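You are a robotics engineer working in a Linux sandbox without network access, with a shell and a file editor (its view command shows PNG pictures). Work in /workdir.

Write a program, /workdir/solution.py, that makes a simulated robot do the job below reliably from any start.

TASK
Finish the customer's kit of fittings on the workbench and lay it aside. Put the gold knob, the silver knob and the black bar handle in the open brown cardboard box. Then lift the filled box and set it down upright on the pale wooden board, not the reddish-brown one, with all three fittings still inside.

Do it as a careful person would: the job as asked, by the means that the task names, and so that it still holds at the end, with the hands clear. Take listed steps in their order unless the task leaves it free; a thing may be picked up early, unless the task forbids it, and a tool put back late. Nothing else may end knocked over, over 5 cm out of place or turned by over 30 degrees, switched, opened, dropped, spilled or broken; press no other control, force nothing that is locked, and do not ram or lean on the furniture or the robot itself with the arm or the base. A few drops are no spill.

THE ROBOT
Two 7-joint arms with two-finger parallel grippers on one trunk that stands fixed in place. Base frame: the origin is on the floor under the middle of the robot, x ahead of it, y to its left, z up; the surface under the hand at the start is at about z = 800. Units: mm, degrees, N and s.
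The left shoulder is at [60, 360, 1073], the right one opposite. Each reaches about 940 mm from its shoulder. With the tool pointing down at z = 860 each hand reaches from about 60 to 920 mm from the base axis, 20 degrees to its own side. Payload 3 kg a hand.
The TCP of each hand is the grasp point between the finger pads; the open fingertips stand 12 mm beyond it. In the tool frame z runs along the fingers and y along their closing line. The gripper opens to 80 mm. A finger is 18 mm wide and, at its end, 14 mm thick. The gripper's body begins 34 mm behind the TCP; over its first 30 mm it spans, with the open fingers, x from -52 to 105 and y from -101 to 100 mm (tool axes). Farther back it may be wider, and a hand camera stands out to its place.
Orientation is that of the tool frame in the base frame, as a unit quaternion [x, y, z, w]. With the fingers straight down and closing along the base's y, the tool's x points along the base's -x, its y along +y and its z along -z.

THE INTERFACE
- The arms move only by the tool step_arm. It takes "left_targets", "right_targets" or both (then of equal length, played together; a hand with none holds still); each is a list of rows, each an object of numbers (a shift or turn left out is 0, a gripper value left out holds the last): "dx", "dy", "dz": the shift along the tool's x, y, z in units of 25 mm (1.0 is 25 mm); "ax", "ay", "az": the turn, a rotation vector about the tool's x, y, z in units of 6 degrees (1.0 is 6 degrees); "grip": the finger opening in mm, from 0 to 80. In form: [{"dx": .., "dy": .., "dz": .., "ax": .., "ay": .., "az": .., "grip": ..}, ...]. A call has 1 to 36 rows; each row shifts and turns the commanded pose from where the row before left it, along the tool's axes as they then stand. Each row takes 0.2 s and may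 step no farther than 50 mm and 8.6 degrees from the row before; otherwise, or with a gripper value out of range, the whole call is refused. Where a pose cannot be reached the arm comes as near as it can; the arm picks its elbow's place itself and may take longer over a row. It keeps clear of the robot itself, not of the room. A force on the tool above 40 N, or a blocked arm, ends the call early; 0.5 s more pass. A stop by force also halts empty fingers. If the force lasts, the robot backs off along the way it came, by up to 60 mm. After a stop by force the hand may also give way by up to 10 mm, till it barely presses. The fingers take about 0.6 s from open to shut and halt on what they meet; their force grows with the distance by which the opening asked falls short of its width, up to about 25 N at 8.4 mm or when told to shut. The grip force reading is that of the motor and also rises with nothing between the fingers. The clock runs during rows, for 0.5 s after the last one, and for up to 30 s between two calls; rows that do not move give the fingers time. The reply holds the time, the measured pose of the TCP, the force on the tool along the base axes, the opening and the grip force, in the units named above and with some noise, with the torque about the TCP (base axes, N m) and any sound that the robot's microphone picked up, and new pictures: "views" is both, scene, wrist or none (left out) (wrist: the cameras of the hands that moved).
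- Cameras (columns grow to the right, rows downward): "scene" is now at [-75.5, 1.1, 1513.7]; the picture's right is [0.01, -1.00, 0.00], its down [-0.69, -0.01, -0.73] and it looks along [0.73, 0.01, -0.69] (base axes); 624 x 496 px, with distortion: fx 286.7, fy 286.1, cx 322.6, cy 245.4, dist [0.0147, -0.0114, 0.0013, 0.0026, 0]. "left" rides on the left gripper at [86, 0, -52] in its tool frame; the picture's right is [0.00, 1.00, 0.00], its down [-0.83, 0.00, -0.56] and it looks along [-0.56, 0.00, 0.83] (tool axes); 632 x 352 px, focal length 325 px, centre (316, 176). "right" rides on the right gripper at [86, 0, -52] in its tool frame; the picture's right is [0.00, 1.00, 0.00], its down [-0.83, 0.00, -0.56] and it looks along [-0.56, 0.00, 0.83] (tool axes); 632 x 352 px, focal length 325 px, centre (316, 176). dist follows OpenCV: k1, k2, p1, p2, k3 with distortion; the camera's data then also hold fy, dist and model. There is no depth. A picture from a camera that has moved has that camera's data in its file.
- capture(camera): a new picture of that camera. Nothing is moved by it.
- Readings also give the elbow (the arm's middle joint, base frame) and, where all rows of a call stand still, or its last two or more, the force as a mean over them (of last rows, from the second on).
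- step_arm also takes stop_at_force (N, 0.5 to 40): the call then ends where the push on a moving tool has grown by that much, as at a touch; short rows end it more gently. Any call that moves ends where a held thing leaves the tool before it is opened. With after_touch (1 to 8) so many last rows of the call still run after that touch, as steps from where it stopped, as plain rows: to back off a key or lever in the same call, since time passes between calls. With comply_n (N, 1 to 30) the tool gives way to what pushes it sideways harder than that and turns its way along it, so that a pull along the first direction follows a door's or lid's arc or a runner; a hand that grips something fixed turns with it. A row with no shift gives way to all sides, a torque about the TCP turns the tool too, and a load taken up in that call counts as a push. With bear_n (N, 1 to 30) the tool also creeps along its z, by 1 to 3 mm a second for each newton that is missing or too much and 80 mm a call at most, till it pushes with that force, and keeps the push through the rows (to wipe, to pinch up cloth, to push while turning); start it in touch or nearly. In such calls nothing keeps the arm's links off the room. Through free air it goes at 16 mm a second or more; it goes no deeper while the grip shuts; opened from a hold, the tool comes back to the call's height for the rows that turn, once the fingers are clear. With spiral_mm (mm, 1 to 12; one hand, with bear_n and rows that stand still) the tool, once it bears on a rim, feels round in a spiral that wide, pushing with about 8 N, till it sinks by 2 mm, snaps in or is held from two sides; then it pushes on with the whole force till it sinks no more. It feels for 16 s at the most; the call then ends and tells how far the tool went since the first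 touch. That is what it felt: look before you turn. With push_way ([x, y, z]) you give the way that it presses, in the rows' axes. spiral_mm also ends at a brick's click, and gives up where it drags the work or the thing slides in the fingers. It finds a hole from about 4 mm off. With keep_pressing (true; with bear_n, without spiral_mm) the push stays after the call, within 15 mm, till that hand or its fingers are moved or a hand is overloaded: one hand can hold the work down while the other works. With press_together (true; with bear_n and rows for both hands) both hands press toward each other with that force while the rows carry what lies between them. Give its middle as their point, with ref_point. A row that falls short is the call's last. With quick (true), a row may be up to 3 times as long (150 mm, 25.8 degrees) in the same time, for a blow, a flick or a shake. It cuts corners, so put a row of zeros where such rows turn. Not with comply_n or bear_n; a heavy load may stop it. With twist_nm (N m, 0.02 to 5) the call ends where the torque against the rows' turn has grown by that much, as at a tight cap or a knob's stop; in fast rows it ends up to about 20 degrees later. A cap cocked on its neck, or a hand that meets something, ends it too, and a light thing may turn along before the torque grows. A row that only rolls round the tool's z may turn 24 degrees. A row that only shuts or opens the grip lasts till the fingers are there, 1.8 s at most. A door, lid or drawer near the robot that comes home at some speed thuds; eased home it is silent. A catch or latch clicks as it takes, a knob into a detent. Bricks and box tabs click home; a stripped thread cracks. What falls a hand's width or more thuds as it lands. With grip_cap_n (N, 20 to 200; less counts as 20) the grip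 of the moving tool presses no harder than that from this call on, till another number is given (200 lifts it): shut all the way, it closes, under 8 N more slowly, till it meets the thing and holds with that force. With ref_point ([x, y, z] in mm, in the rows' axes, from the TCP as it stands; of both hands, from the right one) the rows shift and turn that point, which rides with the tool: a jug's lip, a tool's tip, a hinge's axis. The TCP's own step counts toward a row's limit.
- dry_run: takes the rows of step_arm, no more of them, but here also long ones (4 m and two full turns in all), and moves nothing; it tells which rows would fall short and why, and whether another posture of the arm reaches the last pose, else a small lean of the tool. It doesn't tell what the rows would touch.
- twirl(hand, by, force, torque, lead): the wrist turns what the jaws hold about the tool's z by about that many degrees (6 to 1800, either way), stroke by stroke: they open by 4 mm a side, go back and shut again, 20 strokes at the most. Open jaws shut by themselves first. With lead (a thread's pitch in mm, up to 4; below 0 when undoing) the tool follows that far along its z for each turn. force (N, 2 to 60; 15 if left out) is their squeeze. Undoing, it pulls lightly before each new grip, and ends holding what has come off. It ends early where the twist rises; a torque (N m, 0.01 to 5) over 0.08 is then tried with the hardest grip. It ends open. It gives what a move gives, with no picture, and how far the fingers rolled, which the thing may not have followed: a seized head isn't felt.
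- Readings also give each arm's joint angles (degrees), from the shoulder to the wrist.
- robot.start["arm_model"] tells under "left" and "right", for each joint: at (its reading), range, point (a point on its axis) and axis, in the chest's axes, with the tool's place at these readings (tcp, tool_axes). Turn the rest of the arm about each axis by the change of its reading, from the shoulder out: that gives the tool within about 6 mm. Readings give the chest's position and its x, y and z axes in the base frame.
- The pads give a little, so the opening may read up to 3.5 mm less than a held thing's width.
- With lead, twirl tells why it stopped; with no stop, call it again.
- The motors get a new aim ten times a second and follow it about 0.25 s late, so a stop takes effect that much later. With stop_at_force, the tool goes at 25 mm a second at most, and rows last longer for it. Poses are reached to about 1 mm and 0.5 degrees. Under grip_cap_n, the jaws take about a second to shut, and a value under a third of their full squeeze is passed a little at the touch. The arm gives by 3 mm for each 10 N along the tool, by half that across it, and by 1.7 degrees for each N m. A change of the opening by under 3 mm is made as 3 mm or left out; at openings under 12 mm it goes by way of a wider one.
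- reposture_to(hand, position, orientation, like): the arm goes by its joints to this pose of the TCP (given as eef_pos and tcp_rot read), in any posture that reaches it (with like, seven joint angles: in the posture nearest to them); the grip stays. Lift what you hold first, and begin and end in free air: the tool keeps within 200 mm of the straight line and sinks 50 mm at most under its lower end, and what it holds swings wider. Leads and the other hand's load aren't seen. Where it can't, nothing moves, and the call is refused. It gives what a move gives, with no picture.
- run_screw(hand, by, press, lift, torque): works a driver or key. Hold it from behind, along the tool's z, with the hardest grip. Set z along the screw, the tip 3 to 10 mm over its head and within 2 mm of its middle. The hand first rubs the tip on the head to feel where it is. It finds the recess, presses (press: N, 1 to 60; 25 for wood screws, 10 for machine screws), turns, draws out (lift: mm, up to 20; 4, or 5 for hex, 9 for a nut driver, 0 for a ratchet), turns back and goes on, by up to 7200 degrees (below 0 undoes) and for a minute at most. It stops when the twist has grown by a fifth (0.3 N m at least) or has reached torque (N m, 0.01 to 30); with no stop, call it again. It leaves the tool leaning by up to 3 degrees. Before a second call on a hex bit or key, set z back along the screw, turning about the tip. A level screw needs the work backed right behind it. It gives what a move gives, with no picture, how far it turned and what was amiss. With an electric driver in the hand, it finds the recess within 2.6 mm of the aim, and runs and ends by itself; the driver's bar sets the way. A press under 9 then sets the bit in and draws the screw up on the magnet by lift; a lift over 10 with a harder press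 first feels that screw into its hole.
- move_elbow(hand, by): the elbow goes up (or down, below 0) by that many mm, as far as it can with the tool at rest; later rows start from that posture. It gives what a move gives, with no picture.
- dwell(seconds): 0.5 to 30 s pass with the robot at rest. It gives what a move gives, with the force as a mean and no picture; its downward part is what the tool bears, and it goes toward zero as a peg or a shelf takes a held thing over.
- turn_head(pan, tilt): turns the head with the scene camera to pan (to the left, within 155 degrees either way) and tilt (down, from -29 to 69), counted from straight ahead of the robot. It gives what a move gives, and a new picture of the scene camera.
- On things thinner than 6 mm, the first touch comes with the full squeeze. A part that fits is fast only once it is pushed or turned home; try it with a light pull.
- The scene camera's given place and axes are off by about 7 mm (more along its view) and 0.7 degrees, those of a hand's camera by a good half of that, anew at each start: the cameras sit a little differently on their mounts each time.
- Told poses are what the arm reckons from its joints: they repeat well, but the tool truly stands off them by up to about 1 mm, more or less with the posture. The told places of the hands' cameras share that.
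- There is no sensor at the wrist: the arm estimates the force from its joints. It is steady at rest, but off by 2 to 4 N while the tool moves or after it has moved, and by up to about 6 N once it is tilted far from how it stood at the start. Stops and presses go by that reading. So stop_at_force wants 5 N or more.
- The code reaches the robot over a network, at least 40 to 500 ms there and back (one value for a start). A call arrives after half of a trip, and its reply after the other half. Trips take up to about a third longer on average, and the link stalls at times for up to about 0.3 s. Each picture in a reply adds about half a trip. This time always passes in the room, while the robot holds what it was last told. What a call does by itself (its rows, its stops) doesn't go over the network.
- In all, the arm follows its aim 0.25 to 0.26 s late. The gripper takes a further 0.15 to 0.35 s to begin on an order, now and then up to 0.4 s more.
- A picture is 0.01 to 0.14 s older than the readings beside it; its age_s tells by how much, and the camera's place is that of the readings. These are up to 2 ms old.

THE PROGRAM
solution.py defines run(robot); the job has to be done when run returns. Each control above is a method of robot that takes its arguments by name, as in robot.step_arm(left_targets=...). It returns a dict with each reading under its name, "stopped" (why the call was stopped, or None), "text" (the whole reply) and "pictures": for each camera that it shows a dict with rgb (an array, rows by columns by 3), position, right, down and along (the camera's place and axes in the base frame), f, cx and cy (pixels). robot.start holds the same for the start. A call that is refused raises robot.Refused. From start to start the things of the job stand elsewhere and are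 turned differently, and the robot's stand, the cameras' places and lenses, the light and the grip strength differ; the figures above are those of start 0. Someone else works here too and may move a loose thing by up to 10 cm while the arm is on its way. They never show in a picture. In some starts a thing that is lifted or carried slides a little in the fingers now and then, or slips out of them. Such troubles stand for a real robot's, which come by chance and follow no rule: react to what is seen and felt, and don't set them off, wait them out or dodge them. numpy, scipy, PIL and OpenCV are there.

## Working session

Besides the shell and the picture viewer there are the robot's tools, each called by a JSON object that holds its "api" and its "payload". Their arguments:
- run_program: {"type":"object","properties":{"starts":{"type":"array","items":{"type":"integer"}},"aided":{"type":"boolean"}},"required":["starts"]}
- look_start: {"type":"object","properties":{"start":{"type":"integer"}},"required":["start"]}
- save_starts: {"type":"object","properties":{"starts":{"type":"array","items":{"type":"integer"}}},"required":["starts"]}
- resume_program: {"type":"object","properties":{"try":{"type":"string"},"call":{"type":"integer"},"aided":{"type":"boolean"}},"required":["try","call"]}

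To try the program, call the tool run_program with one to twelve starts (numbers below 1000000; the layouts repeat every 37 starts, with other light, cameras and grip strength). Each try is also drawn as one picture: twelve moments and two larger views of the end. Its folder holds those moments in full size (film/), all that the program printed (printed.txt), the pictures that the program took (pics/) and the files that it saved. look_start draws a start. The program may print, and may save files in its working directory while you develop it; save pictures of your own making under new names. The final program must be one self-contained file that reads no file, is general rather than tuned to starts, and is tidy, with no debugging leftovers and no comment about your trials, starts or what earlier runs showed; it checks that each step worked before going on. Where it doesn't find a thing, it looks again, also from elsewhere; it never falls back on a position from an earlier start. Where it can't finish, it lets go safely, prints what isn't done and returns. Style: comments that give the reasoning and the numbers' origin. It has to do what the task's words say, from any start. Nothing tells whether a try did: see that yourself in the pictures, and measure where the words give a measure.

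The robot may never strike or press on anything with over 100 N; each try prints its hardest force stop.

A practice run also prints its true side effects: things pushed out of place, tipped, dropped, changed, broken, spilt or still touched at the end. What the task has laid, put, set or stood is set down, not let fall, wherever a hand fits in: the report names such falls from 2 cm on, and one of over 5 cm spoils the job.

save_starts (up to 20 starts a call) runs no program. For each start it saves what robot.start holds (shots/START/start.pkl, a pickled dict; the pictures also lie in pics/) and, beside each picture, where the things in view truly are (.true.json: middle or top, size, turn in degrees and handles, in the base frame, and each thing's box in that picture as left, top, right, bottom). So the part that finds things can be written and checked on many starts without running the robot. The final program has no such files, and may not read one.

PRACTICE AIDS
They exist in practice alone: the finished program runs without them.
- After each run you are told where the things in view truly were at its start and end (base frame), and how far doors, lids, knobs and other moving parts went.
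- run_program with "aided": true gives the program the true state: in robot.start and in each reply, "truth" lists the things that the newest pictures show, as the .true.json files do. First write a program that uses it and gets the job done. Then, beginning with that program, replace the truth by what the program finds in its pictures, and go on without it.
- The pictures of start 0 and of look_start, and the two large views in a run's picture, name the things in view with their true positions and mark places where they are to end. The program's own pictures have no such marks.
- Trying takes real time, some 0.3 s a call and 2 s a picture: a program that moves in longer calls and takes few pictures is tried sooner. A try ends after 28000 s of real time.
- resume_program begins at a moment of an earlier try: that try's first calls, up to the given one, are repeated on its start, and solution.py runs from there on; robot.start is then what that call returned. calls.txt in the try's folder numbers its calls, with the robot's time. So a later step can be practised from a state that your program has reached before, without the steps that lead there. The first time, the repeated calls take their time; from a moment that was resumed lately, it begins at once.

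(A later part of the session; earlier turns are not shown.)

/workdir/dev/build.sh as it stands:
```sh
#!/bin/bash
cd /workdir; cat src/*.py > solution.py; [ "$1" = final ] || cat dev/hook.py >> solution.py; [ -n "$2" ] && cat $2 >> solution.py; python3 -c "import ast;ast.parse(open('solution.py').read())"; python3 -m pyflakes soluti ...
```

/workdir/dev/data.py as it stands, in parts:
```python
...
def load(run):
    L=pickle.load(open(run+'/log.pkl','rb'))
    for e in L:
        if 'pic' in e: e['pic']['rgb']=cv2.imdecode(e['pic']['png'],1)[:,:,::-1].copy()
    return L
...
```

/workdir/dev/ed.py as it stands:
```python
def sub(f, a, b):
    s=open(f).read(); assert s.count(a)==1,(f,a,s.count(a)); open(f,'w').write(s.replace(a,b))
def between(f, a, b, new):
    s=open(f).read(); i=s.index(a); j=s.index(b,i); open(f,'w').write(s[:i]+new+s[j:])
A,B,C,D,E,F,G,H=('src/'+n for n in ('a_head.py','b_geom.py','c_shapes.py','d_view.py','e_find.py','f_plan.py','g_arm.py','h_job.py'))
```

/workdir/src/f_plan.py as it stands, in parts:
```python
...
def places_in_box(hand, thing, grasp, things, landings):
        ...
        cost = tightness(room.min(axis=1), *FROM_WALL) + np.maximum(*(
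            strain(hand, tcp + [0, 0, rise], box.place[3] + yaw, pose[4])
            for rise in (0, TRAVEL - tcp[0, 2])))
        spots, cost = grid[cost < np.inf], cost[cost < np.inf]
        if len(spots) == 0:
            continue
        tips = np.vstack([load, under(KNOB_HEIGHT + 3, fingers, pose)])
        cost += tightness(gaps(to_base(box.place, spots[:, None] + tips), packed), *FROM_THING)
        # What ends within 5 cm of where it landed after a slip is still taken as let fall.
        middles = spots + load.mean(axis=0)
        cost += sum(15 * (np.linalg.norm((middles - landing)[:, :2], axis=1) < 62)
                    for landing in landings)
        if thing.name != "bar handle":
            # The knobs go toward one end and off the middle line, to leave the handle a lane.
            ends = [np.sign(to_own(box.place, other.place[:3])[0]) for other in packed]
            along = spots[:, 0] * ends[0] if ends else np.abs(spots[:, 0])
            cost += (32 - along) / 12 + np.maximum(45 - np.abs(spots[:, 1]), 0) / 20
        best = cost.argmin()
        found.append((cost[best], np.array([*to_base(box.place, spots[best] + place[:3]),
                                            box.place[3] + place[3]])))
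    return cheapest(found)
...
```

{"api": "run_program", "payload": {"starts": [35,36,42,43,44,45], "aided": true}}

```text
start 35: the program ran to its end; ended at 355 s after 178 calls; force stops 0; side effects: knob was dropped, not set down; picture: runs/030_start35/film.png
truly, at the start (base frame, mm): cabinet knob middle [755.0, 300.0, 813.0], turned -41.0 degrees; open order box middle [674.0, 114.0, 840.0], turned 180.0 degrees; bar handle middle [578.0, 470.0, 806.0], turned 91.0 degrees; cabinet knob middle [567.0, -221.0, 813.0], turned 92.0 degrees; pale shelf blank middle [744.0, -327.0, 806.0], turned 47.0 degrees; cotton rag middle [736.0, 465.0, 815.0], its own corners [[670.0, 389.0, 805.0], [645.0, 449.0, 801.0], [818.0, 488.0, 802.0], [822.0, 404.0, 801.0]], 30% lying open; small wax tin middle [840.0, 310.0, 812.0], turned 0.0 degrees
truly, at the end (base frame, mm): cabinet knob middle [749.0, -363.0, 829.0], turned -81.0 degrees; open order box middle [743.0, -327.0, 852.0], turned -133.0 degrees; bar handle middle [765.0, -309.0, 822.0], turned 127.0 degrees; cabinet knob middle [736.0, -450.0, 829.0], turned -107.0 degrees; cotton rag middle [736.0, 465.0, 815.0], its own corners [[670.0, 389.0, 805.0], [645.0, 449.0, 801.0], [818.0, 488.0, 802.0], [822.0, 404.0, 801.0]], 30% lying open
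Trying again: the fingers shut to 27.0 mm on the gold knob
DROP gold knob tip [671. 303. 940. -64.  52.] own [ -2. 189. 140.]
Trying again: dropped for practice
DROP silver knob tipbox [635.  70. 930.  90.   0.] own [-37. -44. 130.]
Trying again: dropped for practice
The silver knob fell into the box where no hand gets it; it stays as it is.
Done: the filled box stands on the pale board.

start 36: the program ran to its end; ended at 353 s after 167 calls; force stops 0; side effects: knob tipped; knob was dropped, not set down; cabinet knob was let fall 11 cm into its place; picture: runs/030_start36/film.png
truly, at the start (base frame, mm): cabinet knob middle [652.0, 281.0, 813.0], turned -72.0 degrees; open order box middle [610.0, 90.0, 840.0], turned -180.0 degrees; bar handle middle [574.0, 293.0, 806.0], turned -93.0 degrees; cabinet knob middle [461.0, -236.0, 813.0], turned -117.0 degrees; pale shelf blank middle [670.0, -279.0, 806.0], turned 30.0 degrees; small wax tin middle [740.0, 310.0, 812.0], turned 0.0 degrees; cotton rag middle [636.0, 465.0, 815.0], its own corners [[570.0, 389.0, 805.0], [545.0, 449.0, 801.0], [718.0, 488.0, 802.0], [722.0, 404.0, 801.0]], 30% lying open; steel parts tray middle [850.0, 120.0, 811.0], turned -180.0 degrees
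truly, at the end (base frame, mm): cabinet knob middle [678.0, -316.0, 829.0], turned 170.0 degrees; open order box middle [669.0, -281.0, 852.0], turned -151.0 degrees; bar handle middle [750.0, -241.0, 822.0], turned -41.0 degrees; cabinet knob middle [579.0, -289.0, 828.0], turned 110.0 degrees; cotton rag middle [636.0, 465.0, 815.0], its own corners [[570.0, 389.0, 805.0], [545.0, 449.0, 801.0], [718.0, 488.0, 802.0], [722.0, 404.0, 801.0]], 30% lying open
DROP gold knob box [608. 129. 930. 270.   0.] own [ -1.  37. 130.]
Trying again: dropped for practice
DROP silver knob tipbox [568.  65. 940.  90.  57.] own [-41. -27. 140.]
Trying again: dropped for practice
The silver knob fell into the box where no hand gets it; it stays as it is.
Done: the filled box stands on the pale board.

start 42: the program ran to its end; ended at 558 s after 259 calls; force stops 0; side effects: none; picture: runs/030_start42/film.png
truly, at the start (base frame, mm): cabinet knob middle [618.0, 398.0, 813.0], turned -20.0 degrees; open order box middle [685.0, 48.0, 840.0], turned -16.0 degrees; bar handle middle [665.0, 228.0, 806.0], turned 174.0 degrees; cabinet knob middle [688.0, -151.0, 813.0], turned 93.0 degrees; pale shelf blank middle [674.0, -426.0, 806.0], turned -20.0 degrees; cotton rag middle [736.0, 415.0, 815.0], its own corners [[670.0, 339.0, 805.0], [645.0, 399.0, 801.0], [818.0, 438.0, 802.0], [822.0, 354.0, 801.0]], 30% lying open; small wax tin middle [840.0, 260.0, 812.0], turned 0.0 degrees
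truly, at the end (base frame, mm): cabinet knob middle [644.0, -426.0, 829.0], turned 154.0 degrees; open order box middle [674.0, -427.0, 852.0], turned -21.0 degrees; bar handle middle [741.0, -369.0, 822.0], turned 159.0 degrees; cabinet knob middle [668.0, -385.0, 829.0], turned -131.0 degrees; cotton rag middle [736.0, 415.0, 815.0], its own corners [[670.0, 339.0, 805.0], [645.0, 399.0, 801.0], [818.0, 438.0, 802.0], [822.0, 354.0, 801.0]], 30% lying open
DROP gold knob tipbox [684.  77. 940. 254.  51.] own [  8. -26. 140.]
Trying again: dropped for practice
DROP silver knob tip [ 684. -110.  940.   75.   56.] own [-41. 151. 140.]
Trying again: dropped for practice
The silver knob has fallen over; standing it up.
The silver knob has fallen over; standing it up.
Trying again: the left hand lost what it held
Trying again: the right hand lost what it held
Done: the filled box stands on the pale board.

start 43: the program ran to its end; ended at 499 s after 199 calls; force stops 0; side effects: knob was dropped, not set down; cabinet knob was let fall 11 cm into its place; picture: runs/030_start43/film.png
truly, at the start (base frame, mm): cabinet knob middle [464.0, 353.0, 813.0], turned -135.0 degrees; open order box middle [610.0, 90.0, 840.0], turned -180.0 degrees; bar handle middle [608.0, 290.0, 806.0], turned 90.0 degrees; cabinet knob middle [506.0, -243.0, 813.0], turned -90.0 degrees; pale shelf blank middle [798.0, -179.0, 806.0], turned 58.0 degrees; cotton rag middle [636.0, 465.0, 815.0], its own corners [[570.0, 389.0, 805.0], [545.0, 449.0, 801.0], [718.0, 488.0, 802.0], [722.0, 404.0, 801.0]], 30% lying open; small wax tin middle [740.0, 310.0, 812.0], turned 0.0 degrees
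truly, at the end (base frame, mm): cabinet knob middle [813.0, -213.0, 829.0], turned 76.0 degrees; open order box middle [799.0, -180.0, 852.0], turned -122.0 degrees; bar handle middle [820.0, -151.0, 822.0], turned 129.0 degrees; cabinet knob middle [751.0, -131.0, 829.0], turned -128.0 degrees; pale shelf blank middle [798.0, -179.0, 806.0], turned 58.0 degrees; cotton rag middle [635.0, 465.0, 813.0], its own corners [[561.0, 392.0, 801.0], [543.0, 451.0, 801.0], [718.0, 488.0, 802.0], [722.0, 404.0, 801.0]], 30% lying open
truly, parts that move: moisture meter button slides from 0 (shut) to 4 (open) mm: -0 at the start, -0 to -0 on the way, -0 at the end
DROP gold knob tip [481. 313. 940. -39.  57.] own [-129.  222.  140.]
Trying again: dropped for practice
The gold knob has fallen over; standing it up.
DROP silver knob box [587. 110. 930.  90.   0.] own [-22.  20. 130.]
Trying again: dropped for practice
Done: the filled box stands on the pale board.

start 44: the program ran to its end; ended at 446 s after 178 calls; force stops 1, the hardest at 40 N; side effects: none; picture: runs/030_start44/film.png
truly, at the start (base frame, mm): cabinet knob middle [607.0, 288.0, 813.0], turned 163.0 degrees; open order box middle [710.0, 40.0, 840.0], turned -180.0 degrees; bar handle middle [743.0, 248.0, 806.0], turned -93.0 degrees; cabinet knob middle [615.0, -292.0, 813.0], turned -35.0 degrees; pale shelf blank middle [845.0, -285.0, 806.0], turned 125.0 degrees; cotton rag middle [736.0, 415.0, 815.0], its own corners [[670.0, 339.0, 805.0], [645.0, 399.0, 801.0], [818.0, 438.0, 802.0], [822.0, 354.0, 801.0]], 30% lying open; small wax tin middle [840.0, 260.0, 812.0], turned 0.0 degrees
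truly, at the end (base frame, mm): cabinet knob middle [905.0, -264.0, 829.0], turned 108.0 degrees; open order box middle [844.0, -281.0, 852.0], turned 126.0 degrees; bar handle middle [830.0, -263.0, 822.0], turned -144.0 degrees; cabinet knob middle [833.0, -318.0, 829.0], turned 173.0 degrees; pale shelf blank middle [845.0, -285.0, 806.0], turned 125.0 degrees; cotton rag middle [736.0, 415.0, 815.0], its own corners [[670.0, 339.0, 805.0], [645.0, 399.0, 801.0], [818.0, 438.0, 802.0], [822.0, 354.0, 801.0]], 30% lying open
truly, parts that move: moisture meter button slides from 0 (shut) to 4 (open) mm: -0 at the start, -0 to -0 on the way, -0 at the end
DROP gold knob box [669.  86. 930. 270.   0.] own [-43.  46. 130.]
Trying again: dropped for practice
DROP silver knob box [698.  61. 930.  81.   0.] own [-14.  21. 130.]
Trying again: dropped for practice
Done: the filled box stands on the pale board.

start 45: the program ran to its end; ended at 446 s after 206 calls; force stops 0; side effects: knob tipped; knob was dropped, not set down; cabinet knob was let fall 12 cm into its place; picture: runs/030_start45/film.png
truly, at the start (base frame, mm): cabinet knob middle [516.0, 285.0, 813.0], turned -28.0 degrees; open order box middle [637.0, 70.0, 840.0], turned 8.0 degrees; bar handle middle [661.0, 321.0, 806.0], turned 40.0 degrees; cabinet knob middle [561.0, -100.0, 813.0], turned -170.0 degrees; pale shelf blank middle [858.0, -219.0, 806.0], turned 166.0 degrees; cotton rag middle [686.0, 465.0, 815.0], its own corners [[620.0, 389.0, 805.0], [595.0, 449.0, 801.0], [768.0, 488.0, 802.0], [772.0, 404.0, 801.0]], 30% lying open
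truly, at the end (base frame, mm): cabinet knob middle [880.0, -191.0, 829.0], turned -149.0 degrees; open order box middle [856.0, -218.0, 852.0], turned -14.0 degrees; bar handle middle [825.0, -215.0, 822.0], turned -104.0 degrees; cabinet knob middle [914.0, -251.0, 828.0], turned 172.0 degrees; cotton rag middle [686.0, 465.0, 815.0], its own corners [[620.0, 389.0, 805.0], [595.0, 449.0, 801.0], [768.0, 488.0, 802.0], [772.0, 404.0, 801.0]], 30% lying open
truly, parts that move: moisture meter button slides from 0 (shut) to 4 (open) mm: -0 at the start, -0 to -0 on the way, -0 at the end
DROP gold knob tipbox [602.  80. 940. 278.  59.] own [-32.  16. 140.]
Trying again: dropped for practice
The gold knob has fallen over; standing it up.
DROP silver knob tipbox [624.  80. 940. 278. -35.] own [-13.  11. 140.]
Trying again: dropped for practice
The silver knob fell into the box where no hand gets it; it stays as it is.
DROP bar handle bench [ 637.  289.  930. -110.   10.] own [ 30. 217. 130.]
Trying again: dropped for practice
Done: the filled box stands on the pale board.
```

```bash
cd /workdir && for s in 35 36 43 45; do echo == $s; grep -v "^   #\|^STILL\|dry:" runs/030_start$s/trace.txt | awk '/DROP silver/{f=1} f' | head -14; done; echo; grep -n -B3 -A6 "40 N\|force" runs/030_start44/trace.txt | grep -v STILL | cut -c1-220 | grep -B3 -A4 -i "above\|limit" | head -30
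```

```text
== 35
DROP silver knob tipbox [635.  70. 930.  90.   0.] own [-37. -44. 130.]
Trying again: dropped for practice
SPOT box [671.7 113.3 800.   -0.3] lie0 sc 0.62 err 2.3 z [800.0, 880.0] tilt 0
SPOT gold knob [648.5  83.5 804.5   0. ] lie0 sc 0.50 err 2.9 z [804.0, 830.0] tilt 0
SPOT silver knob [576.   35.3 804.5   0. ] lie0 sc 0.40 err 2.2 z [804.0, 830.0] tilt 0
SPOT silver knob [576.5  35.4 804.5   0. ] lie0 sc 0.54 err 1.7 z [804.0, 830.0] tilt 0
The silver knob fell into the box where no hand gets it; it stays as it is.
SPOT box [671.9 113.  800.   -0.3] lie0 sc 0.62 err 2.1 z [800.0, 880.0] tilt 0
SPOT gold knob [648.5  83.1 804.5   0. ] lie0 sc 0.49 err 3.1 z [804.0, 830.0] tilt 0
SPOT silver knob [574.5  33.2 804.5   0. ] lie0 sc 0.45 err 4.5 z [804.0, 830.0] tilt 0
SPOT bar handle [565.1 468.5 800.  271.1] lie0 sc 0.51 err 1.3 z [800.0, 812.0] tilt 0
TAKE bar handle left [-12.    0.   14.4   0.   20. ]
SPOT box [671.8 112.8 800.   -0.2] lie0 sc 0.62 err 2.3 z [800.0, 880.0] tilt 0
SPOT gold knob [648.8  83.4 804.5   0. ] lie0 sc 0.49 err 2.7 z [804.0, 830.0] tilt 0
== 36
DROP silver knob tipbox [568.  65. 940.  90.  57.] own [-41. -27. 140.]
Trying again: dropped for practice
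SPOT box [609.   91.6 800.   -0.2] lie0 sc 0.60 err 1.6 z [800.0, 880.0] tilt 0
SPOT gold knob [599.5  57.7 804.5   0. ] lie0 sc 0.65 err 1.7 z [804.0, 830.0] tilt 0
SPOT silver knob none
SPOT silver knob none
SPOT silver knob [519.4 134.  804.5  42.8] lie2 sc 0.36 err 9.0 z [793.0, 838.0] tilt 104
SPOT silver knob [519.2 133.9 804.5  41.8] lie2 sc 0.42 err 9.0 z [793.0, 838.0] tilt 104
The silver knob fell into the box where no hand gets it; it stays as it is.
SPOT box [609.1  91.7 800.    0.2] lie0 sc 0.61 err 1.7 z [800.0, 880.0] tilt 0
SPOT gold knob [600.   56.7 804.5   0. ] lie0 sc 0.44 err 0.7 z [804.0, 830.0] tilt 0
SPOT silver knob [520.8 134.8 804.5  42.8] lie2 sc 0.31 err 8.6 z [793.0, 838.0] tilt 104
SPOT bar handle [586.3 292.6 800.   87.2] lie0 sc 0.45 err 0.8 z [800.0, 812.0] tilt 0
TAKE bar handle left [ 12.    0.   14.4 180.   20. ]
== 43
DROP silver knob box [587. 110. 930.  90.   0.] own [-22.  20. 130.]
Trying again: dropped for practice
SPOT box [610.6  88.7 800.    0. ] lie0 sc 0.61 err 1.4 z [800.0, 880.0] tilt 0
SPOT gold knob [589.9  59.4 804.5   0. ] lie0 sc 0.61 err 1.6 z [804.0, 830.0] tilt 0
SPOT silver knob [585.2 109.7 804.5   0. ] lie0 sc 0.55 err 0.4 z [804.0, 830.0] tilt 0
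TAKE silver knob left [ -2.2   3.8  14.4 300.   20. ]
SPOT box [609.5  90.2 800.    0. ] lie0 sc 0.60 err 0.5 z [800.0, 880.0] tilt 0
SPOT gold knob [588.3  60.4 804.5   0. ] lie0 sc 0.51 err 1.8 z [804.0, 830.0] tilt 0
SPOT silver knob [625.8 156.3 804.5   0. ] lie0 sc 0.58 err 1.2 z [804.0, 830.0] tilt 0
SPOT box [609.2  89.9 800.    0. ] lie0 sc 0.59 err 0.8 z [800.0, 880.0] tilt 0
SPOT gold knob [588.3  60.4 804.5   0. ] lie0 sc 0.52 err 1.8 z [804.0, 830.0] tilt 0
SPOT silver knob [625.8 156.1 804.5   0. ] lie0 sc 0.57 err 1.2 z [804.0, 830.0] tilt 0
SPOT bar handle [594.5 289.8 800.  270. ] lie0 sc 0.45 err 0.5 z [800.0, 812.0] tilt 0
TAKE bar handle left [ 3.   0.  14.4  0.  20. ]
== 45
DROP silver knob tipbox [624.  80. 940. 278. -35.] own [-13.  11. 140.]
Trying again: dropped for practice
SPOT box [638.7  69.8 800.    8. ] lie0 sc 0.59 err 1.7 z [800.0, 880.0] tilt 0
SPOT gold knob [650.4 102.9 804.5   0. ] lie0 sc 0.65 err 2.0 z [804.0, 830.0] tilt 0
SPOT silver knob [704.1  52.  804.5 181.9] lie2 sc 0.36 err 9.2 z [791.0, 840.0] tilt 104
SPOT silver knob [706.4  51.8 804.5 181.6] lie2 sc 0.31 err 9.2 z [791.0, 840.0] tilt 104
The silver knob fell into the box where no hand gets it; it stays as it is.
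SPOT box [638.4  69.6 800.    8. ] lie0 sc 0.60 err 2.1 z [800.0, 880.0] tilt 0
SPOT gold knob [650.4 102.7 804.5   0. ] lie0 sc 0.64 err 2.1 z [804.0, 830.0] tilt 0
SPOT silver knob [704.7  51.3 804.5 181.7] lie2 sc 0.31 err 9.7 z [791.0, 840.0] tilt 104
SPOT bar handle [652.  329.6 800.  220.1] lie0 sc 0.51 err 1.4 z [800.0, 812.0] tilt 0
TAKE bar handle left [16.3  0.  13.4  0.  10. ]
DROP bar handle bench [ 637.  289.  930. -110.   10.] own [ 30. 217. 130.]
Trying again: dropped for practice

116-   #18 t237 l n1 [698.1, 62.3, 929.7] op 29.8 F [-0.3, 0.9, -0.3] T [-0.06, 0.09, 0.13]    PIC
118-   #19 t240 l n9 [732.7, 9.5, 865.0] op 29.8 F [-0.6, 0.1, -0.6] T [0.05, -0.14, 0.03]    
119-   #19 t243 l n10 [732.8, 10.0, 830.5] op 29.8 F [-1.0, 1.0, -1.1] T [0.03, -0.2, 0.0] guard   
120:   #19 t250 l n36 [732.9, 9.4, 816.0] op 29.8 F [-0.7, -0.1, -0.4] T [0.05, -0.12, 0.17] guard stopped in row 33 (left hand): the force on the tool passed its limit at 40 N (the readings are from after the  
121-   #19 t253 l n4 [733.0, 9.5, 816.0] op 45.8 F [-0.8, 0.0, -0.2] T [0.01, -0.11, 0.12]    
122-   #19 t255 l n7 [732.7, 9.5, 930.2] op 45.8 F [-0.9, 1.0, 0.2] T [0.04, -0.07, 0.05]    
123-   #19 t258 l n7 [711.4, 37.0, 1056.1] op 45.8 F [0.1, -1.1, -2.2] T [0.25, -0.01, 0.12]    
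124-   #19 t259 l n1 [711.4, 36.9, 1056.1] op 45.8 F [0.0, -1.1, -2.1] T [0.26, -0.01, 0.12]    PIC
```

```bash
cd /workdir && awk '/DROP silver/{f=1} f' runs/030_start43/trace.txt | cut -c1-170 | sed -n 1,50p; echo; grep -n -B12 -A3 "lost what" runs/030_start42/trace.txt | cut -c1-200
```

```text
DROP silver knob box [587. 110. 930.  90.   0.] own [-22.  20. 130.]
   #21 t255 r n22 [585.7, 110.3, 930.7] op 30.2 F [-0.7, 0.6, 0.5] T [-0.1, 0.06, -0.03]    
   #21 t257 r n4 [585.5, 110.4, 930.7] op 46.0 F [-0.8, 0.7, 1.0] T [-0.11, 0.04, -0.02]    
   #21 t260 r n4 [585.5, 110.4, 930.7] op 0.0 F [-0.8, 0.5, 1.1] T [-0.09, 0.04, -0.02]    
Trying again: dropped for practice
   #21 t262 r n5 [585.5, 110.4, 930.7] op 0.0 F [-0.6, 0.6, 1.3] T [-0.1, 0.04, -0.03]    
   #21 t264 r n4 [585.5, 110.4, 930.7] op 45.8 F [-0.7, 0.6, 0.9] T [-0.1, 0.05, -0.02]    
   #21 t266 r n7 [609.3, 91.4, 1056.8] op 45.8 F [0.1, 0.0, 1.6] T [0.13, 0.23, 0.1]    
   #21 t268 r n1 [609.2, 91.5, 1056.6] op 45.8 F [0.2, 0.1, 1.7] T [0.12, 0.25, 0.09]    PIC
SPOT box [610.6  88.7 800.    0. ] lie0 sc 0.61 err 1.4 z [800.0, 880.0] tilt 0
SPOT gold knob [589.9  59.4 804.5   0. ] lie0 sc 0.61 err 1.6 z [804.0, 830.0] tilt 0
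   #22 t271 r n5 [579.4, 127.3, 956.4] op 45.8 F [-0.2, 1.4, -0.1] T [0.03, 0.04, 0.13]    
   #22 t272 r n1 [579.4, 127.2, 956.5] op 45.8 F [-0.3, 1.2, 0.2] T [0.06, 0.04, 0.13]    PIC
SPOT silver knob [585.2 109.7 804.5   0. ] lie0 sc 0.55 err 0.4 z [804.0, 830.0] tilt 0
STILL True [[0.91, 0.31], [1.12, 0.37]]
   #23 t279 r n19 [428.7, -479.6, 1120.5] op 45.8 F [-0.5, -0.8, 0.3] T [0.1, -0.08, -0.02]    
TAKE silver knob left [ -2.2   3.8  14.4 300.   20. ]
   #23 t283 l n14 [582.6, 112.9, 929.6] op 45.8 F [0.0, 1.9, 1.3] T [-0.17, 0.19, 0.02]    
   #23 t285 l n4 [582.5, 113.1, 929.5] op 45.8 F [0.1, 1.9, 1.4] T [-0.18, 0.21, 0.02]    
   #23 t286 l n1 [582.5, 113.1, 929.5] op 45.8 F [0.1, 1.9, 1.3] T [-0.17, 0.2, 0.02]    PIC
STILL True [[0.96, 0.28], [0.96, 0.29]]
   #24 t293 l n30 [583.1, 113.4, 823.8] op 45.8 F [-0.1, 2.2, 1.4] T [-0.33, 0.02, 0.19] guard   
   #24 t297 l n17 [583.3, 113.6, 818.7] op 45.8 F [0.7, 2.6, 1.4] T [-0.3, 0.08, 0.27] guard stopped in row 15 (left hand): the force on the tool changed by as much as wa
   #24 t300 l n4 [583.5, 113.3, 819.6] op 29.1 F [1.1, 2.7, 3.6] T [-0.35, 0.12, 0.21]    
   #24 t302 l n6 [583.0, 113.5, 830.1] op 29.1 F [0.2, 2.8, 0.6] T [-0.47, 0.01, 0.17]    
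   #24 t304 l n4 [583.0, 113.5, 830.2] op 29.1 F [0.1, 2.9, 0.6] T [-0.47, 0.0, 0.16]    
   #24 t307 l n11 [582.9, 113.3, 930.2] op 29.1 F [-1.3, 1.6, 0.2] T [-0.2, -0.08, -0.08]    
   #24 t308 l n1 [582.8, 113.2, 930.1] op 29.1 F [-1.3, 1.7, 0.1] T [-0.2, -0.07, -0.07]    PIC
STILL True [[0.98, 0.39], [1.03, 0.31]]
   #25 t311 l n9 [626.7, 160.3, 867.3] op 29.1 F [-0.8, 3.2, -0.1] T [-0.37, -0.02, 0.15]    
   #25 t314 l n10 [626.6, 161.7, 832.7] op 29.1 F [-0.7, 2.6, 0.7] T [-0.3, 0.04, 0.26] guard   
   #25 t320 l n36 [627.0, 161.1, 819.6] op 28.9 F [0.3, 2.6, 1.7] T [-0.26, 0.12, 0.01] guard stopped in row 26 (left hand): the force on the tool changed by as much as w
   #25 t322 l n4 [627.0, 161.1, 819.6] op 46.0 F [0.2, 2.5, 1.4] T [-0.24, 0.11, 0.01]    
   #25 t325 l n7 [626.3, 161.7, 930.2] op 46.0 F [0.9, 2.1, 0.5] T [-0.14, 0.21, -0.02]    
   #25 t327 l n6 [611.2, 86.6, 1056.4] op 46.0 F [0.2, 2.9, 1.0] T [-0.4, 0.15, 0.03]    
   #25 t328 l n1 [611.3, 86.7, 1056.2] op 46.0 F [0.2, 2.9, 1.0] T [-0.4, 0.15, 0.02]    PIC
SPOT box [609.5  90.2 800.    0. ] lie0 sc 0.60 err 0.5 z [800.0, 880.0] tilt 0
SPOT gold knob [588.3  60.4 804.5   0. ] lie0 sc 0.51 err 1.8 z [804.0, 830.0] tilt 0
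SPOT silver knob [625.8 156.3 804.5   0. ] lie0 sc 0.58 err 1.2 z [804.0, 830.0] tilt 0
   #26 t331 l n3 [610.2, 87.6, 1057.0] op 46.0 F [0.2, 2.1, 1.4] T [-0.45, 0.11, -0.06]    
   #26 t332 l n1 [610.2, 87.5, 1057.0] op 46.0 F [0.2, 2.1, 1.3] T [-0.44, 0.11, -0.06]    PIC
SPOT box [609.2  89.9 800.    0. ] lie0 sc 0.59 err 0.8 z [800.0, 880.0] tilt 0
SPOT gold knob [588.3  60.4 804.5   0. ] lie0 sc 0.52 err 1.8 z [804.0, 830.0] tilt 0
SPOT silver knob [625.8 156.1 804.5   0. ] lie0 sc 0.57 err 1.2 z [804.0, 830.0] tilt 0
   #27 t338 l n15 [613.0, 289.4, 957.2] op 46.0 F [-0.5, 1.7, 0.4] T [-0.1, -0.11, 0.1]    
   #27 t339 l n1 [613.0, 289.3, 957.2] op 46.0 F [-0.5, 1.7, 0.4] T [-0.1, -0.1, 0.1]    PIC
SPOT bar handle [594.5 289.8 800.  270. ] lie0 sc 0.45 err 0.5 z [800.0, 812.0] tilt 0
STILL True [[0.58, 0.42], [0.0, 0.0]]
TAKE bar handle left [ 3.   0.  14.4  0.  20. ]
   #28 t345 l n15 [594.4, 286.6, 930.0] op 46.0 F [-0.1, 1.5, 1.4] T [-0.12, 0.0, 0.09]    

191-SPOT bar handle [661.7 213.7 800.  353.5] lie0 sc 0.52 err 2.3 z [800.0, 812.0] tilt 0
192-STILL True [[0.57, 0.59], [0.85, 0.04]]
193-TAKE bar handle left [ 64.   21.3  13.4 270.  -10. ]
194-   #32 t359 l n25 [727.8, 228.2, 929.9] op 46.4 F [-0.3, 0.3, 0.5] T [-0.06, -0.12, 0.03]    
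195-   #32 t361 l n4 [727.8, 228.1, 929.9] op 24.3 F [-0.5, 0.3, 0.7] T [-0.05, -0.12, 0.03]    
196-   #32 t362 l n1 [727.8, 228.1, 929.9] op 24.3 F [-0.4, 0.4, 0.6] T [-0.05, -0.14, 0.04]    PIC
197-STILL True [[0.64, 0.55], [0.76, 0.4]]
198-   #33 t369 l n32 [728.1, 230.9, 818.8] op 24.3 F [-0.3, 1.1, 1.8] T [-0.04, -0.26, 0.1] guard   
199-   #33 t373 l n18 [728.2, 231.0, 814.0] op 24.3 F [-0.1, 0.7, 1.2] T [-0.08, -0.24, 0.16] guard stopped in row 16 (left hand): the force on the tool changed by as much as was asked; the commanded 
200-   #33 t374 l n4 [728.2, 231.0, 813.9] op 9.4 F [-0.3, 0.5, 1.0] T [-0.07, -0.25, 0.14]    
201-   #33 t376 l n6 [728.0, 231.3, 825.9] op 9.4 F [0.4, 0.6, -0.8] T [-0.14, -0.06, -0.04]    
202-   #33 t378 l n9 [724.4, 210.4, 930.0] op 0.0 F [-0.6, 0.7, 0.8] T [-0.11, -0.18, 0.03]  stopped in row 7 (left hand): the held thing left the tool; the commanded pose is now the measured one  
203:Trying again: the left hand lost what it held
204-   #33 t380 l n5 [724.4, 210.4, 930.0] op 0.0 F [-0.1, 0.1, 1.0] T [-0.03, -0.13, -0.02]    
205-   #33 t382 l n4 [724.4, 210.4, 930.0] op 24.0 F [-0.1, -0.1, 0.9] T [-0.02, -0.14, 0.0]    
206-   #33 t384 l n8 [684.4, 43.5, 1057.0] op 24.0 F [1.6, 0.9, 1.5] T [-0.15, 0.1, -0.16]    
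--
247-   #40 t449 r n1 [673.1, -422.5, 1055.4] op 46.2 F [2.4, -0.5, 2.7] T [0.34, 0.32, -0.04]    PIC
248-SPOT board [ 671.3 -426.6  800.   159.4] lie0 sc 0.84 err 2.8 z [800.0, 812.0] tilt 0
249-TAKE box right [  1.4  97.8  51.  180.    0. ]
250-   #41 t453 r n15 [657.5, -43.9, 929.5] op 46.2 F [0.0, 0.2, 1.2] T [0.12, 0.0, 0.1]    
251-   #41 t455 r n4 [657.5, -44.1, 929.5] op 40.2 F [0.0, 0.1, 1.2] T [0.13, 0.0, 0.1]    
252-   #41 t456 r n1 [657.5, -44.1, 929.4] op 40.2 F [0.1, 0.5, 1.0] T [0.1, 0.02, 0.11]    PIC
253-STILL True [[0.75, 0.46], [0.0, 0.0]]
254-   #42 t460 r n21 [658.2, -44.7, 857.8] op 40.2 F [0.3, 1.9, 2.1] T [-0.11, 0.14, 0.05] guard   
255-   #42 t464 r n15 [658.5, -44.4, 850.7] op 40.2 F [0.8, -0.1, 0.6] T [0.16, 0.08, 0.03] guard   
256-   #42 t466 r n4 [658.5, -44.5, 850.8] op 4.0 F [1.3, -0.3, 0.9] T [0.06, 0.02, -0.04]    
257-   #42 t468 r n6 [658.3, -45.0, 862.5] op 4.0 F [1.5, 1.1, -1.4] T [-0.37, 0.31, 0.1]    
258-   #42 t470 r n8 [657.8, -44.1, 909.2] op 0.0 F [1.2, 1.2, 1.6] T [-0.14, 0.08, 0.03]  stopped in row 8 (right hand): the held thing left the tool; the commanded pose is now the measured one  
259:Trying again: the right hand lost what it held
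260-   #42 t471 r n5 [657.7, -44.0, 909.1] op 0.0 F [1.4, 1.0, 2.1] T [-0.13, 0.09, 0.03]    
261-   #42 t473 r n4 [657.7, -44.0, 909.1] op 40.0 F [1.4, 1.0, 1.9] T [-0.14, 0.09, 0.01]    
262-   #42 t474 r n3 [657.3, -43.8, 930.1] op 40.0 F [1.4, -0.3, 0.5] T [0.21, 0.11, 0.08]    
```

```bash
cd /workdir && cat > dev/p.py <<'EOF'
from ed import *
sub(F,'''        # What ends within 5 cm of where it landed after a slip is still taken as let fall.
        middles = spots + load.mean(axis=0)
        cost += sum(15 * (np.linalg.norm((middles - landing)[:, :2], axis=1) < 62)
                    for landing in landings)
''','''        # A thing that fell in isn't left about where it fell, but is given a fresh place.
        for landing in landings:
            apart = np.linalg.norm((spots + load.mean(axis=0) - landing)[:, :2], axis=1)
            cost += np.maximum(80 - apart, 0) / 1.5
''')
EOF
python3 dev/p.py && dev/build.sh && cp -r src keep/src_031
```

```text
1525 solution.py
```

{"api": "run_program", "payload": {"starts": [100,101,102,103,104,105,106,107,108,109,110,111]}}

```text
start 100: the program ran to its end; ended at 326 s after 146 calls; force stops 0; side effects: none; picture: runs/031_start100/film.png
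truly, at the start (base frame, mm): cabinet knob middle [593.0, 178.0, 813.0], turned -92.0 degrees; open order box middle [645.0, 32.0, 840.0], turned -3.0 degrees; bar handle middle [708.0, 240.0, 806.0], turned 90.0 degrees; cabinet knob middle [588.0, -290.0, 813.0], turned -110.0 degrees; pale shelf blank middle [749.0, -372.0, 806.0], turned -2.0 degrees; cotton rag middle [736.0, 415.0, 815.0], its own corners [[670.0, 339.0, 805.0], [645.0, 399.0, 801.0], [818.0, 438.0, 802.0], [822.0, 354.0, 801.0]], 30% lying open; small wax tin middle [840.0, 260.0, 812.0], turned 0.0 degrees
truly, at the end (base frame, mm): cabinet knob middle [721.0, -354.0, 829.0], turned 127.0 degrees; open order box middle [748.0, -374.0, 852.0], turned -1.0 degrees; bar handle middle [786.0, -374.0, 822.0], turned 79.0 degrees; cabinet knob middle [729.0, -418.0, 829.0], turned -35.0 degrees; cotton rag middle [736.0, 415.0, 815.0], its own corners [[670.0, 339.0, 805.0], [645.0, 399.0, 801.0], [818.0, 438.0, 802.0], [822.0, 354.0, 801.0]], 30% lying open
Trying again: the fingers shut to 27.1 mm on the silver knob
Done: the filled box stands on the pale board.

start 101: the program ran to its end; ended at 275 s after 128 calls; force stops 0; side effects: none; picture: runs/031_start101/film.png
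truly, at the start (base frame, mm): cabinet knob middle [546.0, 245.0, 813.0], turned -64.0 degrees; open order box middle [612.0, 54.0, 840.0], turned -172.0 degrees; bar handle middle [587.0, 336.0, 806.0], turned 169.0 degrees; cabinet knob middle [540.0, -170.0, 813.0], turned -126.0 degrees; pale shelf blank middle [657.0, -344.0, 806.0], turned 134.0 degrees; cotton rag middle [686.0, 465.0, 815.0], its own corners [[620.0, 389.0, 805.0], [595.0, 449.0, 801.0], [768.0, 488.0, 802.0], [772.0, 404.0, 801.0]], 30% lying open; small wax tin middle [790.0, 310.0, 812.0], turned 0.0 degrees
truly, at the end (base frame, mm): cabinet knob middle [621.0, -346.0, 829.0], turned -126.0 degrees; open order box middle [656.0, -340.0, 852.0], turned 134.0 degrees; bar handle middle [679.0, -365.0, 822.0], turned 24.0 degrees; cabinet knob middle [664.0, -304.0, 829.0], turned -172.0 degrees; cotton rag middle [686.0, 465.0, 815.0], its own corners [[620.0, 389.0, 805.0], [595.0, 449.0, 801.0], [768.0, 488.0, 802.0], [772.0, 404.0, 801.0]], 30% lying open
Done: the filled box stands on the pale board.

start 102: the program ran to its end; ended at 285 s after 129 calls; force stops 0; side effects: none; picture: runs/031_start102/film.png
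truly, at the start (base frame, mm): cabinet knob middle [746.0, 221.0, 813.0], turned -58.0 degrees; open order box middle [702.0, -27.0, 840.0], turned 109.0 degrees; bar handle middle [663.0, 241.0, 806.0], turned 91.0 degrees; cabinet knob middle [564.0, -250.0, 813.0], turned 37.0 degrees; pale shelf blank middle [740.0, -393.0, 806.0], turned -39.0 degrees; cotton rag middle [736.0, 415.0, 815.0], its own corners [[670.0, 339.0, 805.0], [645.0, 399.0, 801.0], [818.0, 438.0, 802.0], [822.0, 354.0, 801.0]], 30% lying open; small wax tin middle [840.0, 260.0, 812.0], turned 0.0 degrees
truly, at the end (base frame, mm): cabinet knob middle [741.0, -427.0, 829.0], turned -55.0 degrees; open order box middle [743.0, -392.0, 852.0], turned 142.0 degrees; bar handle middle [735.0, -391.0, 822.0], turned 72.0 degrees; cabinet knob middle [777.0, -380.0, 829.0], turned 74.0 degrees; pale shelf blank middle [740.0, -393.0, 806.0], turned -39.0 degrees; cotton rag middle [736.0, 415.0, 815.0], its own corners [[670.0, 339.0, 805.0], [645.0, 399.0, 801.0], [818.0, 438.0, 802.0], [822.0, 354.0, 801.0]], 30% lying open
truly, parts that move: moisture meter button slides from 0 (shut) to 4 (open) mm: -0 at the start, -0 to -0 on the way, -0 at the end
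Done: the filled box stands on the pale board.

start 103: the program ran to its end; ended at 402 s after 162 calls; force stops 0; side effects: none; picture: runs/031_start103/film.png
truly, at the start (base frame, mm): cabinet knob middle [515.0, 423.0, 813.0], turned 156.0 degrees; open order box middle [660.0, 40.0, 840.0], turned -180.0 degrees; bar handle middle [645.0, 260.0, 806.0], turned -126.0 degrees; cabinet knob middle [566.0, -212.0, 813.0], turned -107.0 degrees; pale shelf blank middle [633.0, -335.0, 806.0], turned 13.0 degrees; cotton rag middle [686.0, 415.0, 815.0], its own corners [[620.0, 339.0, 805.0], [595.0, 399.0, 801.0], [768.0, 438.0, 802.0], [772.0, 354.0, 801.0]], 30% lying open; small wax tin middle [790.0, 260.0, 812.0], turned 0.0 degrees
truly, at the end (base frame, mm): cabinet knob middle [622.0, -364.0, 829.0], turned 105.0 degrees; open order box middle [634.0, -337.0, 852.0], turned -167.0 degrees; bar handle middle [638.0, -323.0, 822.0], turned -95.0 degrees; cabinet knob middle [603.0, -293.0, 829.0], turned -97.0 degrees; cotton rag middle [686.0, 415.0, 815.0], its own corners [[620.0, 339.0, 805.0], [595.0, 399.0, 801.0], [768.0, 438.0, 802.0], [772.0, 354.0, 801.0]], 30% lying open
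Trying again: the left hand lost what it held
Trying again: the right hand lost what it held
Done: the filled box stands on the pale board.

start 104: the program ran to its end; ended at 324 s after 147 calls; force stops 0; side effects: none; picture: runs/031_start104/film.png
truly, at the start (base frame, mm): cabinet knob middle [510.0, 302.0, 813.0], turned 49.0 degrees; open order box middle [610.0, -10.0, 840.0], turned -180.0 degrees; bar handle middle [493.0, 185.0, 806.0], turned -62.0 degrees; cabinet knob middle [497.0, -422.0, 813.0], turned -124.0 degrees; pale shelf blank middle [674.0, -331.0, 806.0], turned 138.0 degrees; small wax tin middle [740.0, 210.0, 812.0], turned 0.0 degrees; cotton rag middle [636.0, 365.0, 815.0], its own corners [[570.0, 289.0, 805.0], [545.0, 349.0, 801.0], [718.0, 388.0, 802.0], [722.0, 304.0, 801.0]], 30% lying open; steel parts tray middle [850.0, 20.0, 811.0], turned -180.0 degrees; try square middle [890.0, 246.0, 808.0], turned 100.0 degrees
truly, at the end (base frame, mm): cabinet knob middle [635.0, -339.0, 829.0], turned 10.0 degrees; open order box middle [672.0, -332.0, 852.0], turned 138.0 degrees; bar handle middle [678.0, -337.0, 822.0], turned -112.0 degrees; cabinet knob middle [674.0, -297.0, 829.0], turned -109.0 degrees; cotton rag middle [636.0, 365.0, 815.0], its own corners [[570.0, 289.0, 805.0], [545.0, 349.0, 801.0], [718.0, 388.0, 802.0], [722.0, 304.0, 801.0]], 30% lying open
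Trying again: the right hand lost what it held
Done: the filled box stands on the pale board.

start 105: the program ran to its end; ended at 330 s after 127 calls; force stops 0; side effects: none; picture: runs/031_start105/film.png
truly, at the start (base frame, mm): cabinet knob middle [515.0, 355.0, 813.0], turned -94.0 degrees; open order box middle [635.0, 8.0, 840.0], turned 171.0 degrees; bar handle middle [633.0, 228.0, 806.0], turned -11.0 degrees; cabinet knob middle [520.0, -178.0, 813.0], turned 61.0 degrees; pale shelf blank middle [828.0, -349.0, 806.0], turned 149.0 degrees; cotton rag middle [686.0, 415.0, 815.0], its own corners [[620.0, 339.0, 805.0], [595.0, 399.0, 801.0], [768.0, 438.0, 802.0], [772.0, 354.0, 801.0]], 30% lying open; small wax tin middle [790.0, 260.0, 812.0], turned 0.0 degrees
truly, at the end (base frame, mm): cabinet knob middle [831.0, -384.0, 829.0], turned 166.0 degrees; open order box middle [829.0, -348.0, 852.0], turned 149.0 degrees; bar handle middle [796.0, -332.0, 822.0], turned -102.0 degrees; cabinet knob middle [862.0, -333.0, 829.0], turned 74.0 degrees; cotton rag middle [686.0, 415.0, 815.0], its own corners [[620.0, 339.0, 805.0], [595.0, 399.0, 801.0], [768.0, 438.0, 802.0], [772.0, 354.0, 801.0]], 30% lying open
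truly, parts that move: moisture meter button slides from 0 (shut) to 4 (open) mm: -0 at the start, -0 to -0 on the way, -0 at the end
Done: the filled box stands on the pale board.

start 106: the program ran to its end; ended at 291 s after 126 calls; force stops 0; side effects: none; picture: runs/031_start106/film.png
truly, at the start (base frame, mm): cabinet knob middle [612.0, 356.0, 813.0], turned -161.0 degrees; open order box middle [710.0, 40.0, 840.0], turned -180.0 degrees; bar handle middle [707.0, 230.0, 806.0], turned 121.0 degrees; cabinet knob middle [646.0, -356.0, 813.0], turned -120.0 degrees; pale shelf blank middle [871.0, -339.0, 806.0], turned 60.0 degrees; cotton rag middle [736.0, 415.0, 815.0], its own corners [[670.0, 339.0, 805.0], [645.0, 399.0, 801.0], [818.0, 438.0, 802.0], [822.0, 354.0, 801.0]], 30% lying open; small wax tin middle [840.0, 260.0, 812.0], turned 0.0 degrees
truly, at the end (base frame, mm): cabinet knob middle [855.0, -304.0, 829.0], turned 79.0 degrees; open order box middle [870.0, -338.0, 852.0], turned 60.0 degrees; bar handle middle [809.0, -401.0, 822.0], turned -59.0 degrees; cabinet knob middle [907.0, -334.0, 829.0], turned 90.0 degrees; pale shelf blank middle [871.0, -339.0, 806.0], turned 60.0 degrees; cotton rag middle [736.0, 415.0, 815.0], its own corners [[670.0, 339.0, 805.0], [645.0, 399.0, 801.0], [818.0, 438.0, 802.0], [822.0, 354.0, 801.0]], 30% lying open
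Done: the filled box stands on the pale board.

start 107: the program ran to its end; ended at 301 s after 128 calls; force stops 0; side effects: none; picture: runs/031_start107/film.png
truly, at the start (base frame, mm): cabinet knob middle [604.0, 393.0, 813.0], turned 148.0 degrees; open order box middle [710.0, 40.0, 840.0], turned -180.0 degrees; bar handle middle [658.0, 274.0, 806.0], turned 168.0 degrees; cabinet knob middle [720.0, -241.0, 813.0], turned 91.0 degrees; pale shelf blank middle [678.0, -345.0, 806.0], turned 179.0 degrees; cotton rag middle [736.0, 415.0, 815.0], its own corners [[670.0, 339.0, 805.0], [645.0, 399.0, 801.0], [818.0, 438.0, 802.0], [822.0, 354.0, 801.0]], 30% lying open; small wax tin middle [840.0, 260.0, 812.0], turned 0.0 degrees
truly, at the end (base frame, mm): cabinet knob middle [659.0, -375.0, 829.0], turned 176.0 degrees; open order box middle [676.0, -346.0, 852.0], turned 179.0 degrees; bar handle middle [711.0, -357.0, 822.0], turned 68.0 degrees; cabinet knob middle [659.0, -314.0, 829.0], turned 88.0 degrees; cotton rag middle [736.0, 415.0, 815.0], its own corners [[670.0, 339.0, 805.0], [645.0, 399.0, 801.0], [818.0, 438.0, 802.0], [822.0, 354.0, 801.0]], 30% lying open
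Done: the filled box stands on the pale board.

start 108: the program ran to its end; ended at 327 s after 147 calls; force stops 0; side effects: none; picture: runs/031_start108/film.png
truly, at the start (base frame, mm): cabinet knob middle [603.0, 215.0, 813.0], turned -177.0 degrees; open order box middle [657.0, -45.0, 840.0], turned 180.0 degrees; bar handle middle [557.0, 142.0, 806.0], turned 170.0 degrees; cabinet knob middle [580.0, -349.0, 813.0], turned -26.0 degrees; pale shelf blank middle [838.0, -340.0, 806.0], turned -54.0 degrees; cotton rag middle [686.0, 365.0, 815.0], its own corners [[620.0, 289.0, 805.0], [595.0, 349.0, 801.0], [768.0, 388.0, 802.0], [772.0, 304.0, 801.0]], 30% lying open; small wax tin middle [790.0, 210.0, 812.0], turned 0.0 degrees
truly, at the end (base frame, mm): cabinet knob middle [802.0, -341.0, 829.0], turned 130.0 degrees; open order box middle [840.0, -342.0, 852.0], turned 126.0 degrees; bar handle middle [807.0, -413.0, 822.0], turned 126.0 degrees; cabinet knob middle [853.0, -307.0, 829.0], turned -125.0 degrees; cotton rag middle [686.0, 365.0, 815.0], its own corners [[620.0, 289.0, 805.0], [595.0, 349.0, 801.0], [768.0, 388.0, 802.0], [772.0, 304.0, 801.0]], 30% lying open
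truly, parts that move: moisture meter button slides from 0 (shut) to 4 (open) mm: -0 at the start, -0 to -0 on the way, -0 at the end
Trying again: the fingers shut to 0.0 mm on the bar handle
Done: the filled box stands on the pale board.

start 109: the program ran to its end; ended at 379 s after 165 calls; force stops 0; side effects: none; picture: runs/031_start109/film.png
truly, at the start (base frame, mm): cabinet knob middle [755.0, 300.0, 813.0], turned -41.0 degrees; open order box middle [674.0, 114.0, 840.0], turned 180.0 degrees; bar handle middle [578.0, 470.0, 806.0], turned 91.0 degrees; cabinet knob middle [567.0, -221.0, 813.0], turned 92.0 degrees; pale shelf blank middle [744.0, -327.0, 806.0], turned 47.0 degrees; cotton rag middle [736.0, 465.0, 815.0], its own corners [[670.0, 389.0, 805.0], [645.0, 449.0, 801.0], [818.0, 488.0, 802.0], [822.0, 404.0, 801.0]], 30% lying open; small wax tin middle [840.0, 310.0, 812.0], turned 0.0 degrees; steel parts tray middle [950.0, 120.0, 811.0], turned -180.0 degrees
truly, at the end (base frame, mm): cabinet knob middle [751.0, -361.0, 829.0], turned -41.0 degrees; open order box middle [742.0, -327.0, 852.0], turned -133.0 degrees; bar handle middle [775.0, -306.0, 822.0], turned 117.0 degrees; cabinet knob middle [707.0, -320.0, 829.0], turned 65.0 degrees; cotton rag middle [736.0, 465.0, 815.0], its own corners [[670.0, 389.0, 805.0], [645.0, 449.0, 801.0], [818.0, 488.0, 802.0], [822.0, 404.0, 801.0]], 30% lying open
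Trying again: the left hand lost what it held
Trying again: the fingers shut to 27.4 mm on the gold knob
Done: the filled box stands on the pale board.

start 110: the program ran to its end; ended at 302 s after 128 calls; force stops 0; side effects: none; picture: runs/031_start110/film.png
truly, at the start (base frame, mm): cabinet knob middle [652.0, 281.0, 813.0], turned -72.0 degrees; open order box middle [610.0, 90.0, 840.0], turned -180.0 degrees; bar handle middle [574.0, 293.0, 806.0], turned -93.0 degrees; cabinet knob middle [461.0, -236.0, 813.0], turned -117.0 degrees; pale shelf blank middle [670.0, -279.0, 806.0], turned 30.0 degrees; small wax tin middle [740.0, 310.0, 812.0], turned 0.0 degrees; cotton rag middle [636.0, 465.0, 815.0], its own corners [[570.0, 389.0, 805.0], [545.0, 449.0, 801.0], [718.0, 488.0, 802.0], [722.0, 404.0, 801.0]], 30% lying open; steel parts tray middle [850.0, 120.0, 811.0], turned -180.0 degrees; try square middle [890.0, 346.0, 808.0], turned 100.0 degrees
truly, at the end (base frame, mm): cabinet knob middle [668.0, -315.0, 829.0], turned -43.0 degrees; open order box middle [671.0, -280.0, 852.0], turned -150.0 degrees; bar handle middle [680.0, -277.0, 822.0], turned -80.0 degrees; cabinet knob middle [636.0, -264.0, 829.0], turned -13.0 degrees; cotton rag middle [636.0, 465.0, 815.0], its own corners [[570.0, 389.0, 805.0], [545.0, 449.0, 801.0], [718.0, 488.0, 802.0], [722.0, 404.0, 801.0]], 30% lying open
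truly, parts that move: moisture meter button slides from 0 (shut) to 4 (open) mm: -0 at the start, -0 to -0 on the way, -0 at the end
Done: the filled box stands on the pale board.

start 111: the program ran to its end; ended at 306 s after 134 calls; force stops 0; side effects: none; picture: runs/031_start111/film.png
truly, at the start (base frame, mm): cabinet knob middle [564.0, 309.0, 813.0], turned 116.0 degrees; open order box middle [660.0, -10.0, 840.0], turned -180.0 degrees; bar handle middle [645.0, 187.0, 806.0], turned -78.0 degrees; cabinet knob middle [562.0, -324.0, 813.0], turned 147.0 degrees; pale shelf blank middle [836.0, -249.0, 806.0], turned -173.0 degrees; small wax tin middle [790.0, 210.0, 812.0], turned 0.0 degrees; cotton rag middle [686.0, 365.0, 815.0], its own corners [[620.0, 289.0, 805.0], [595.0, 349.0, 801.0], [768.0, 388.0, 802.0], [772.0, 304.0, 801.0]], 30% lying open; try square middle [940.0, 247.0, 808.0], turned 100.0 degrees; steel parts tray middle [900.0, 20.0, 811.0], turned -180.0 degrees
truly, at the end (base frame, mm): cabinet knob middle [819.0, -280.0, 829.0], turned 133.0 degrees; open order box middle [836.0, -248.0, 852.0], turned -173.0 degrees; bar handle middle [843.0, -250.0, 822.0], turned -104.0 degrees; cabinet knob middle [811.0, -222.0, 829.0], turned -130.0 degrees; pale shelf blank middle [836.0, -249.0, 806.0], turned -173.0 degrees; cotton rag middle [686.0, 365.0, 815.0], its own corners [[620.0, 289.0, 805.0], [595.0, 349.0, 801.0], [768.0, 388.0, 802.0], [772.0, 304.0, 801.0]], 30% lying open
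Done: the filled box stands on the pale board.
```

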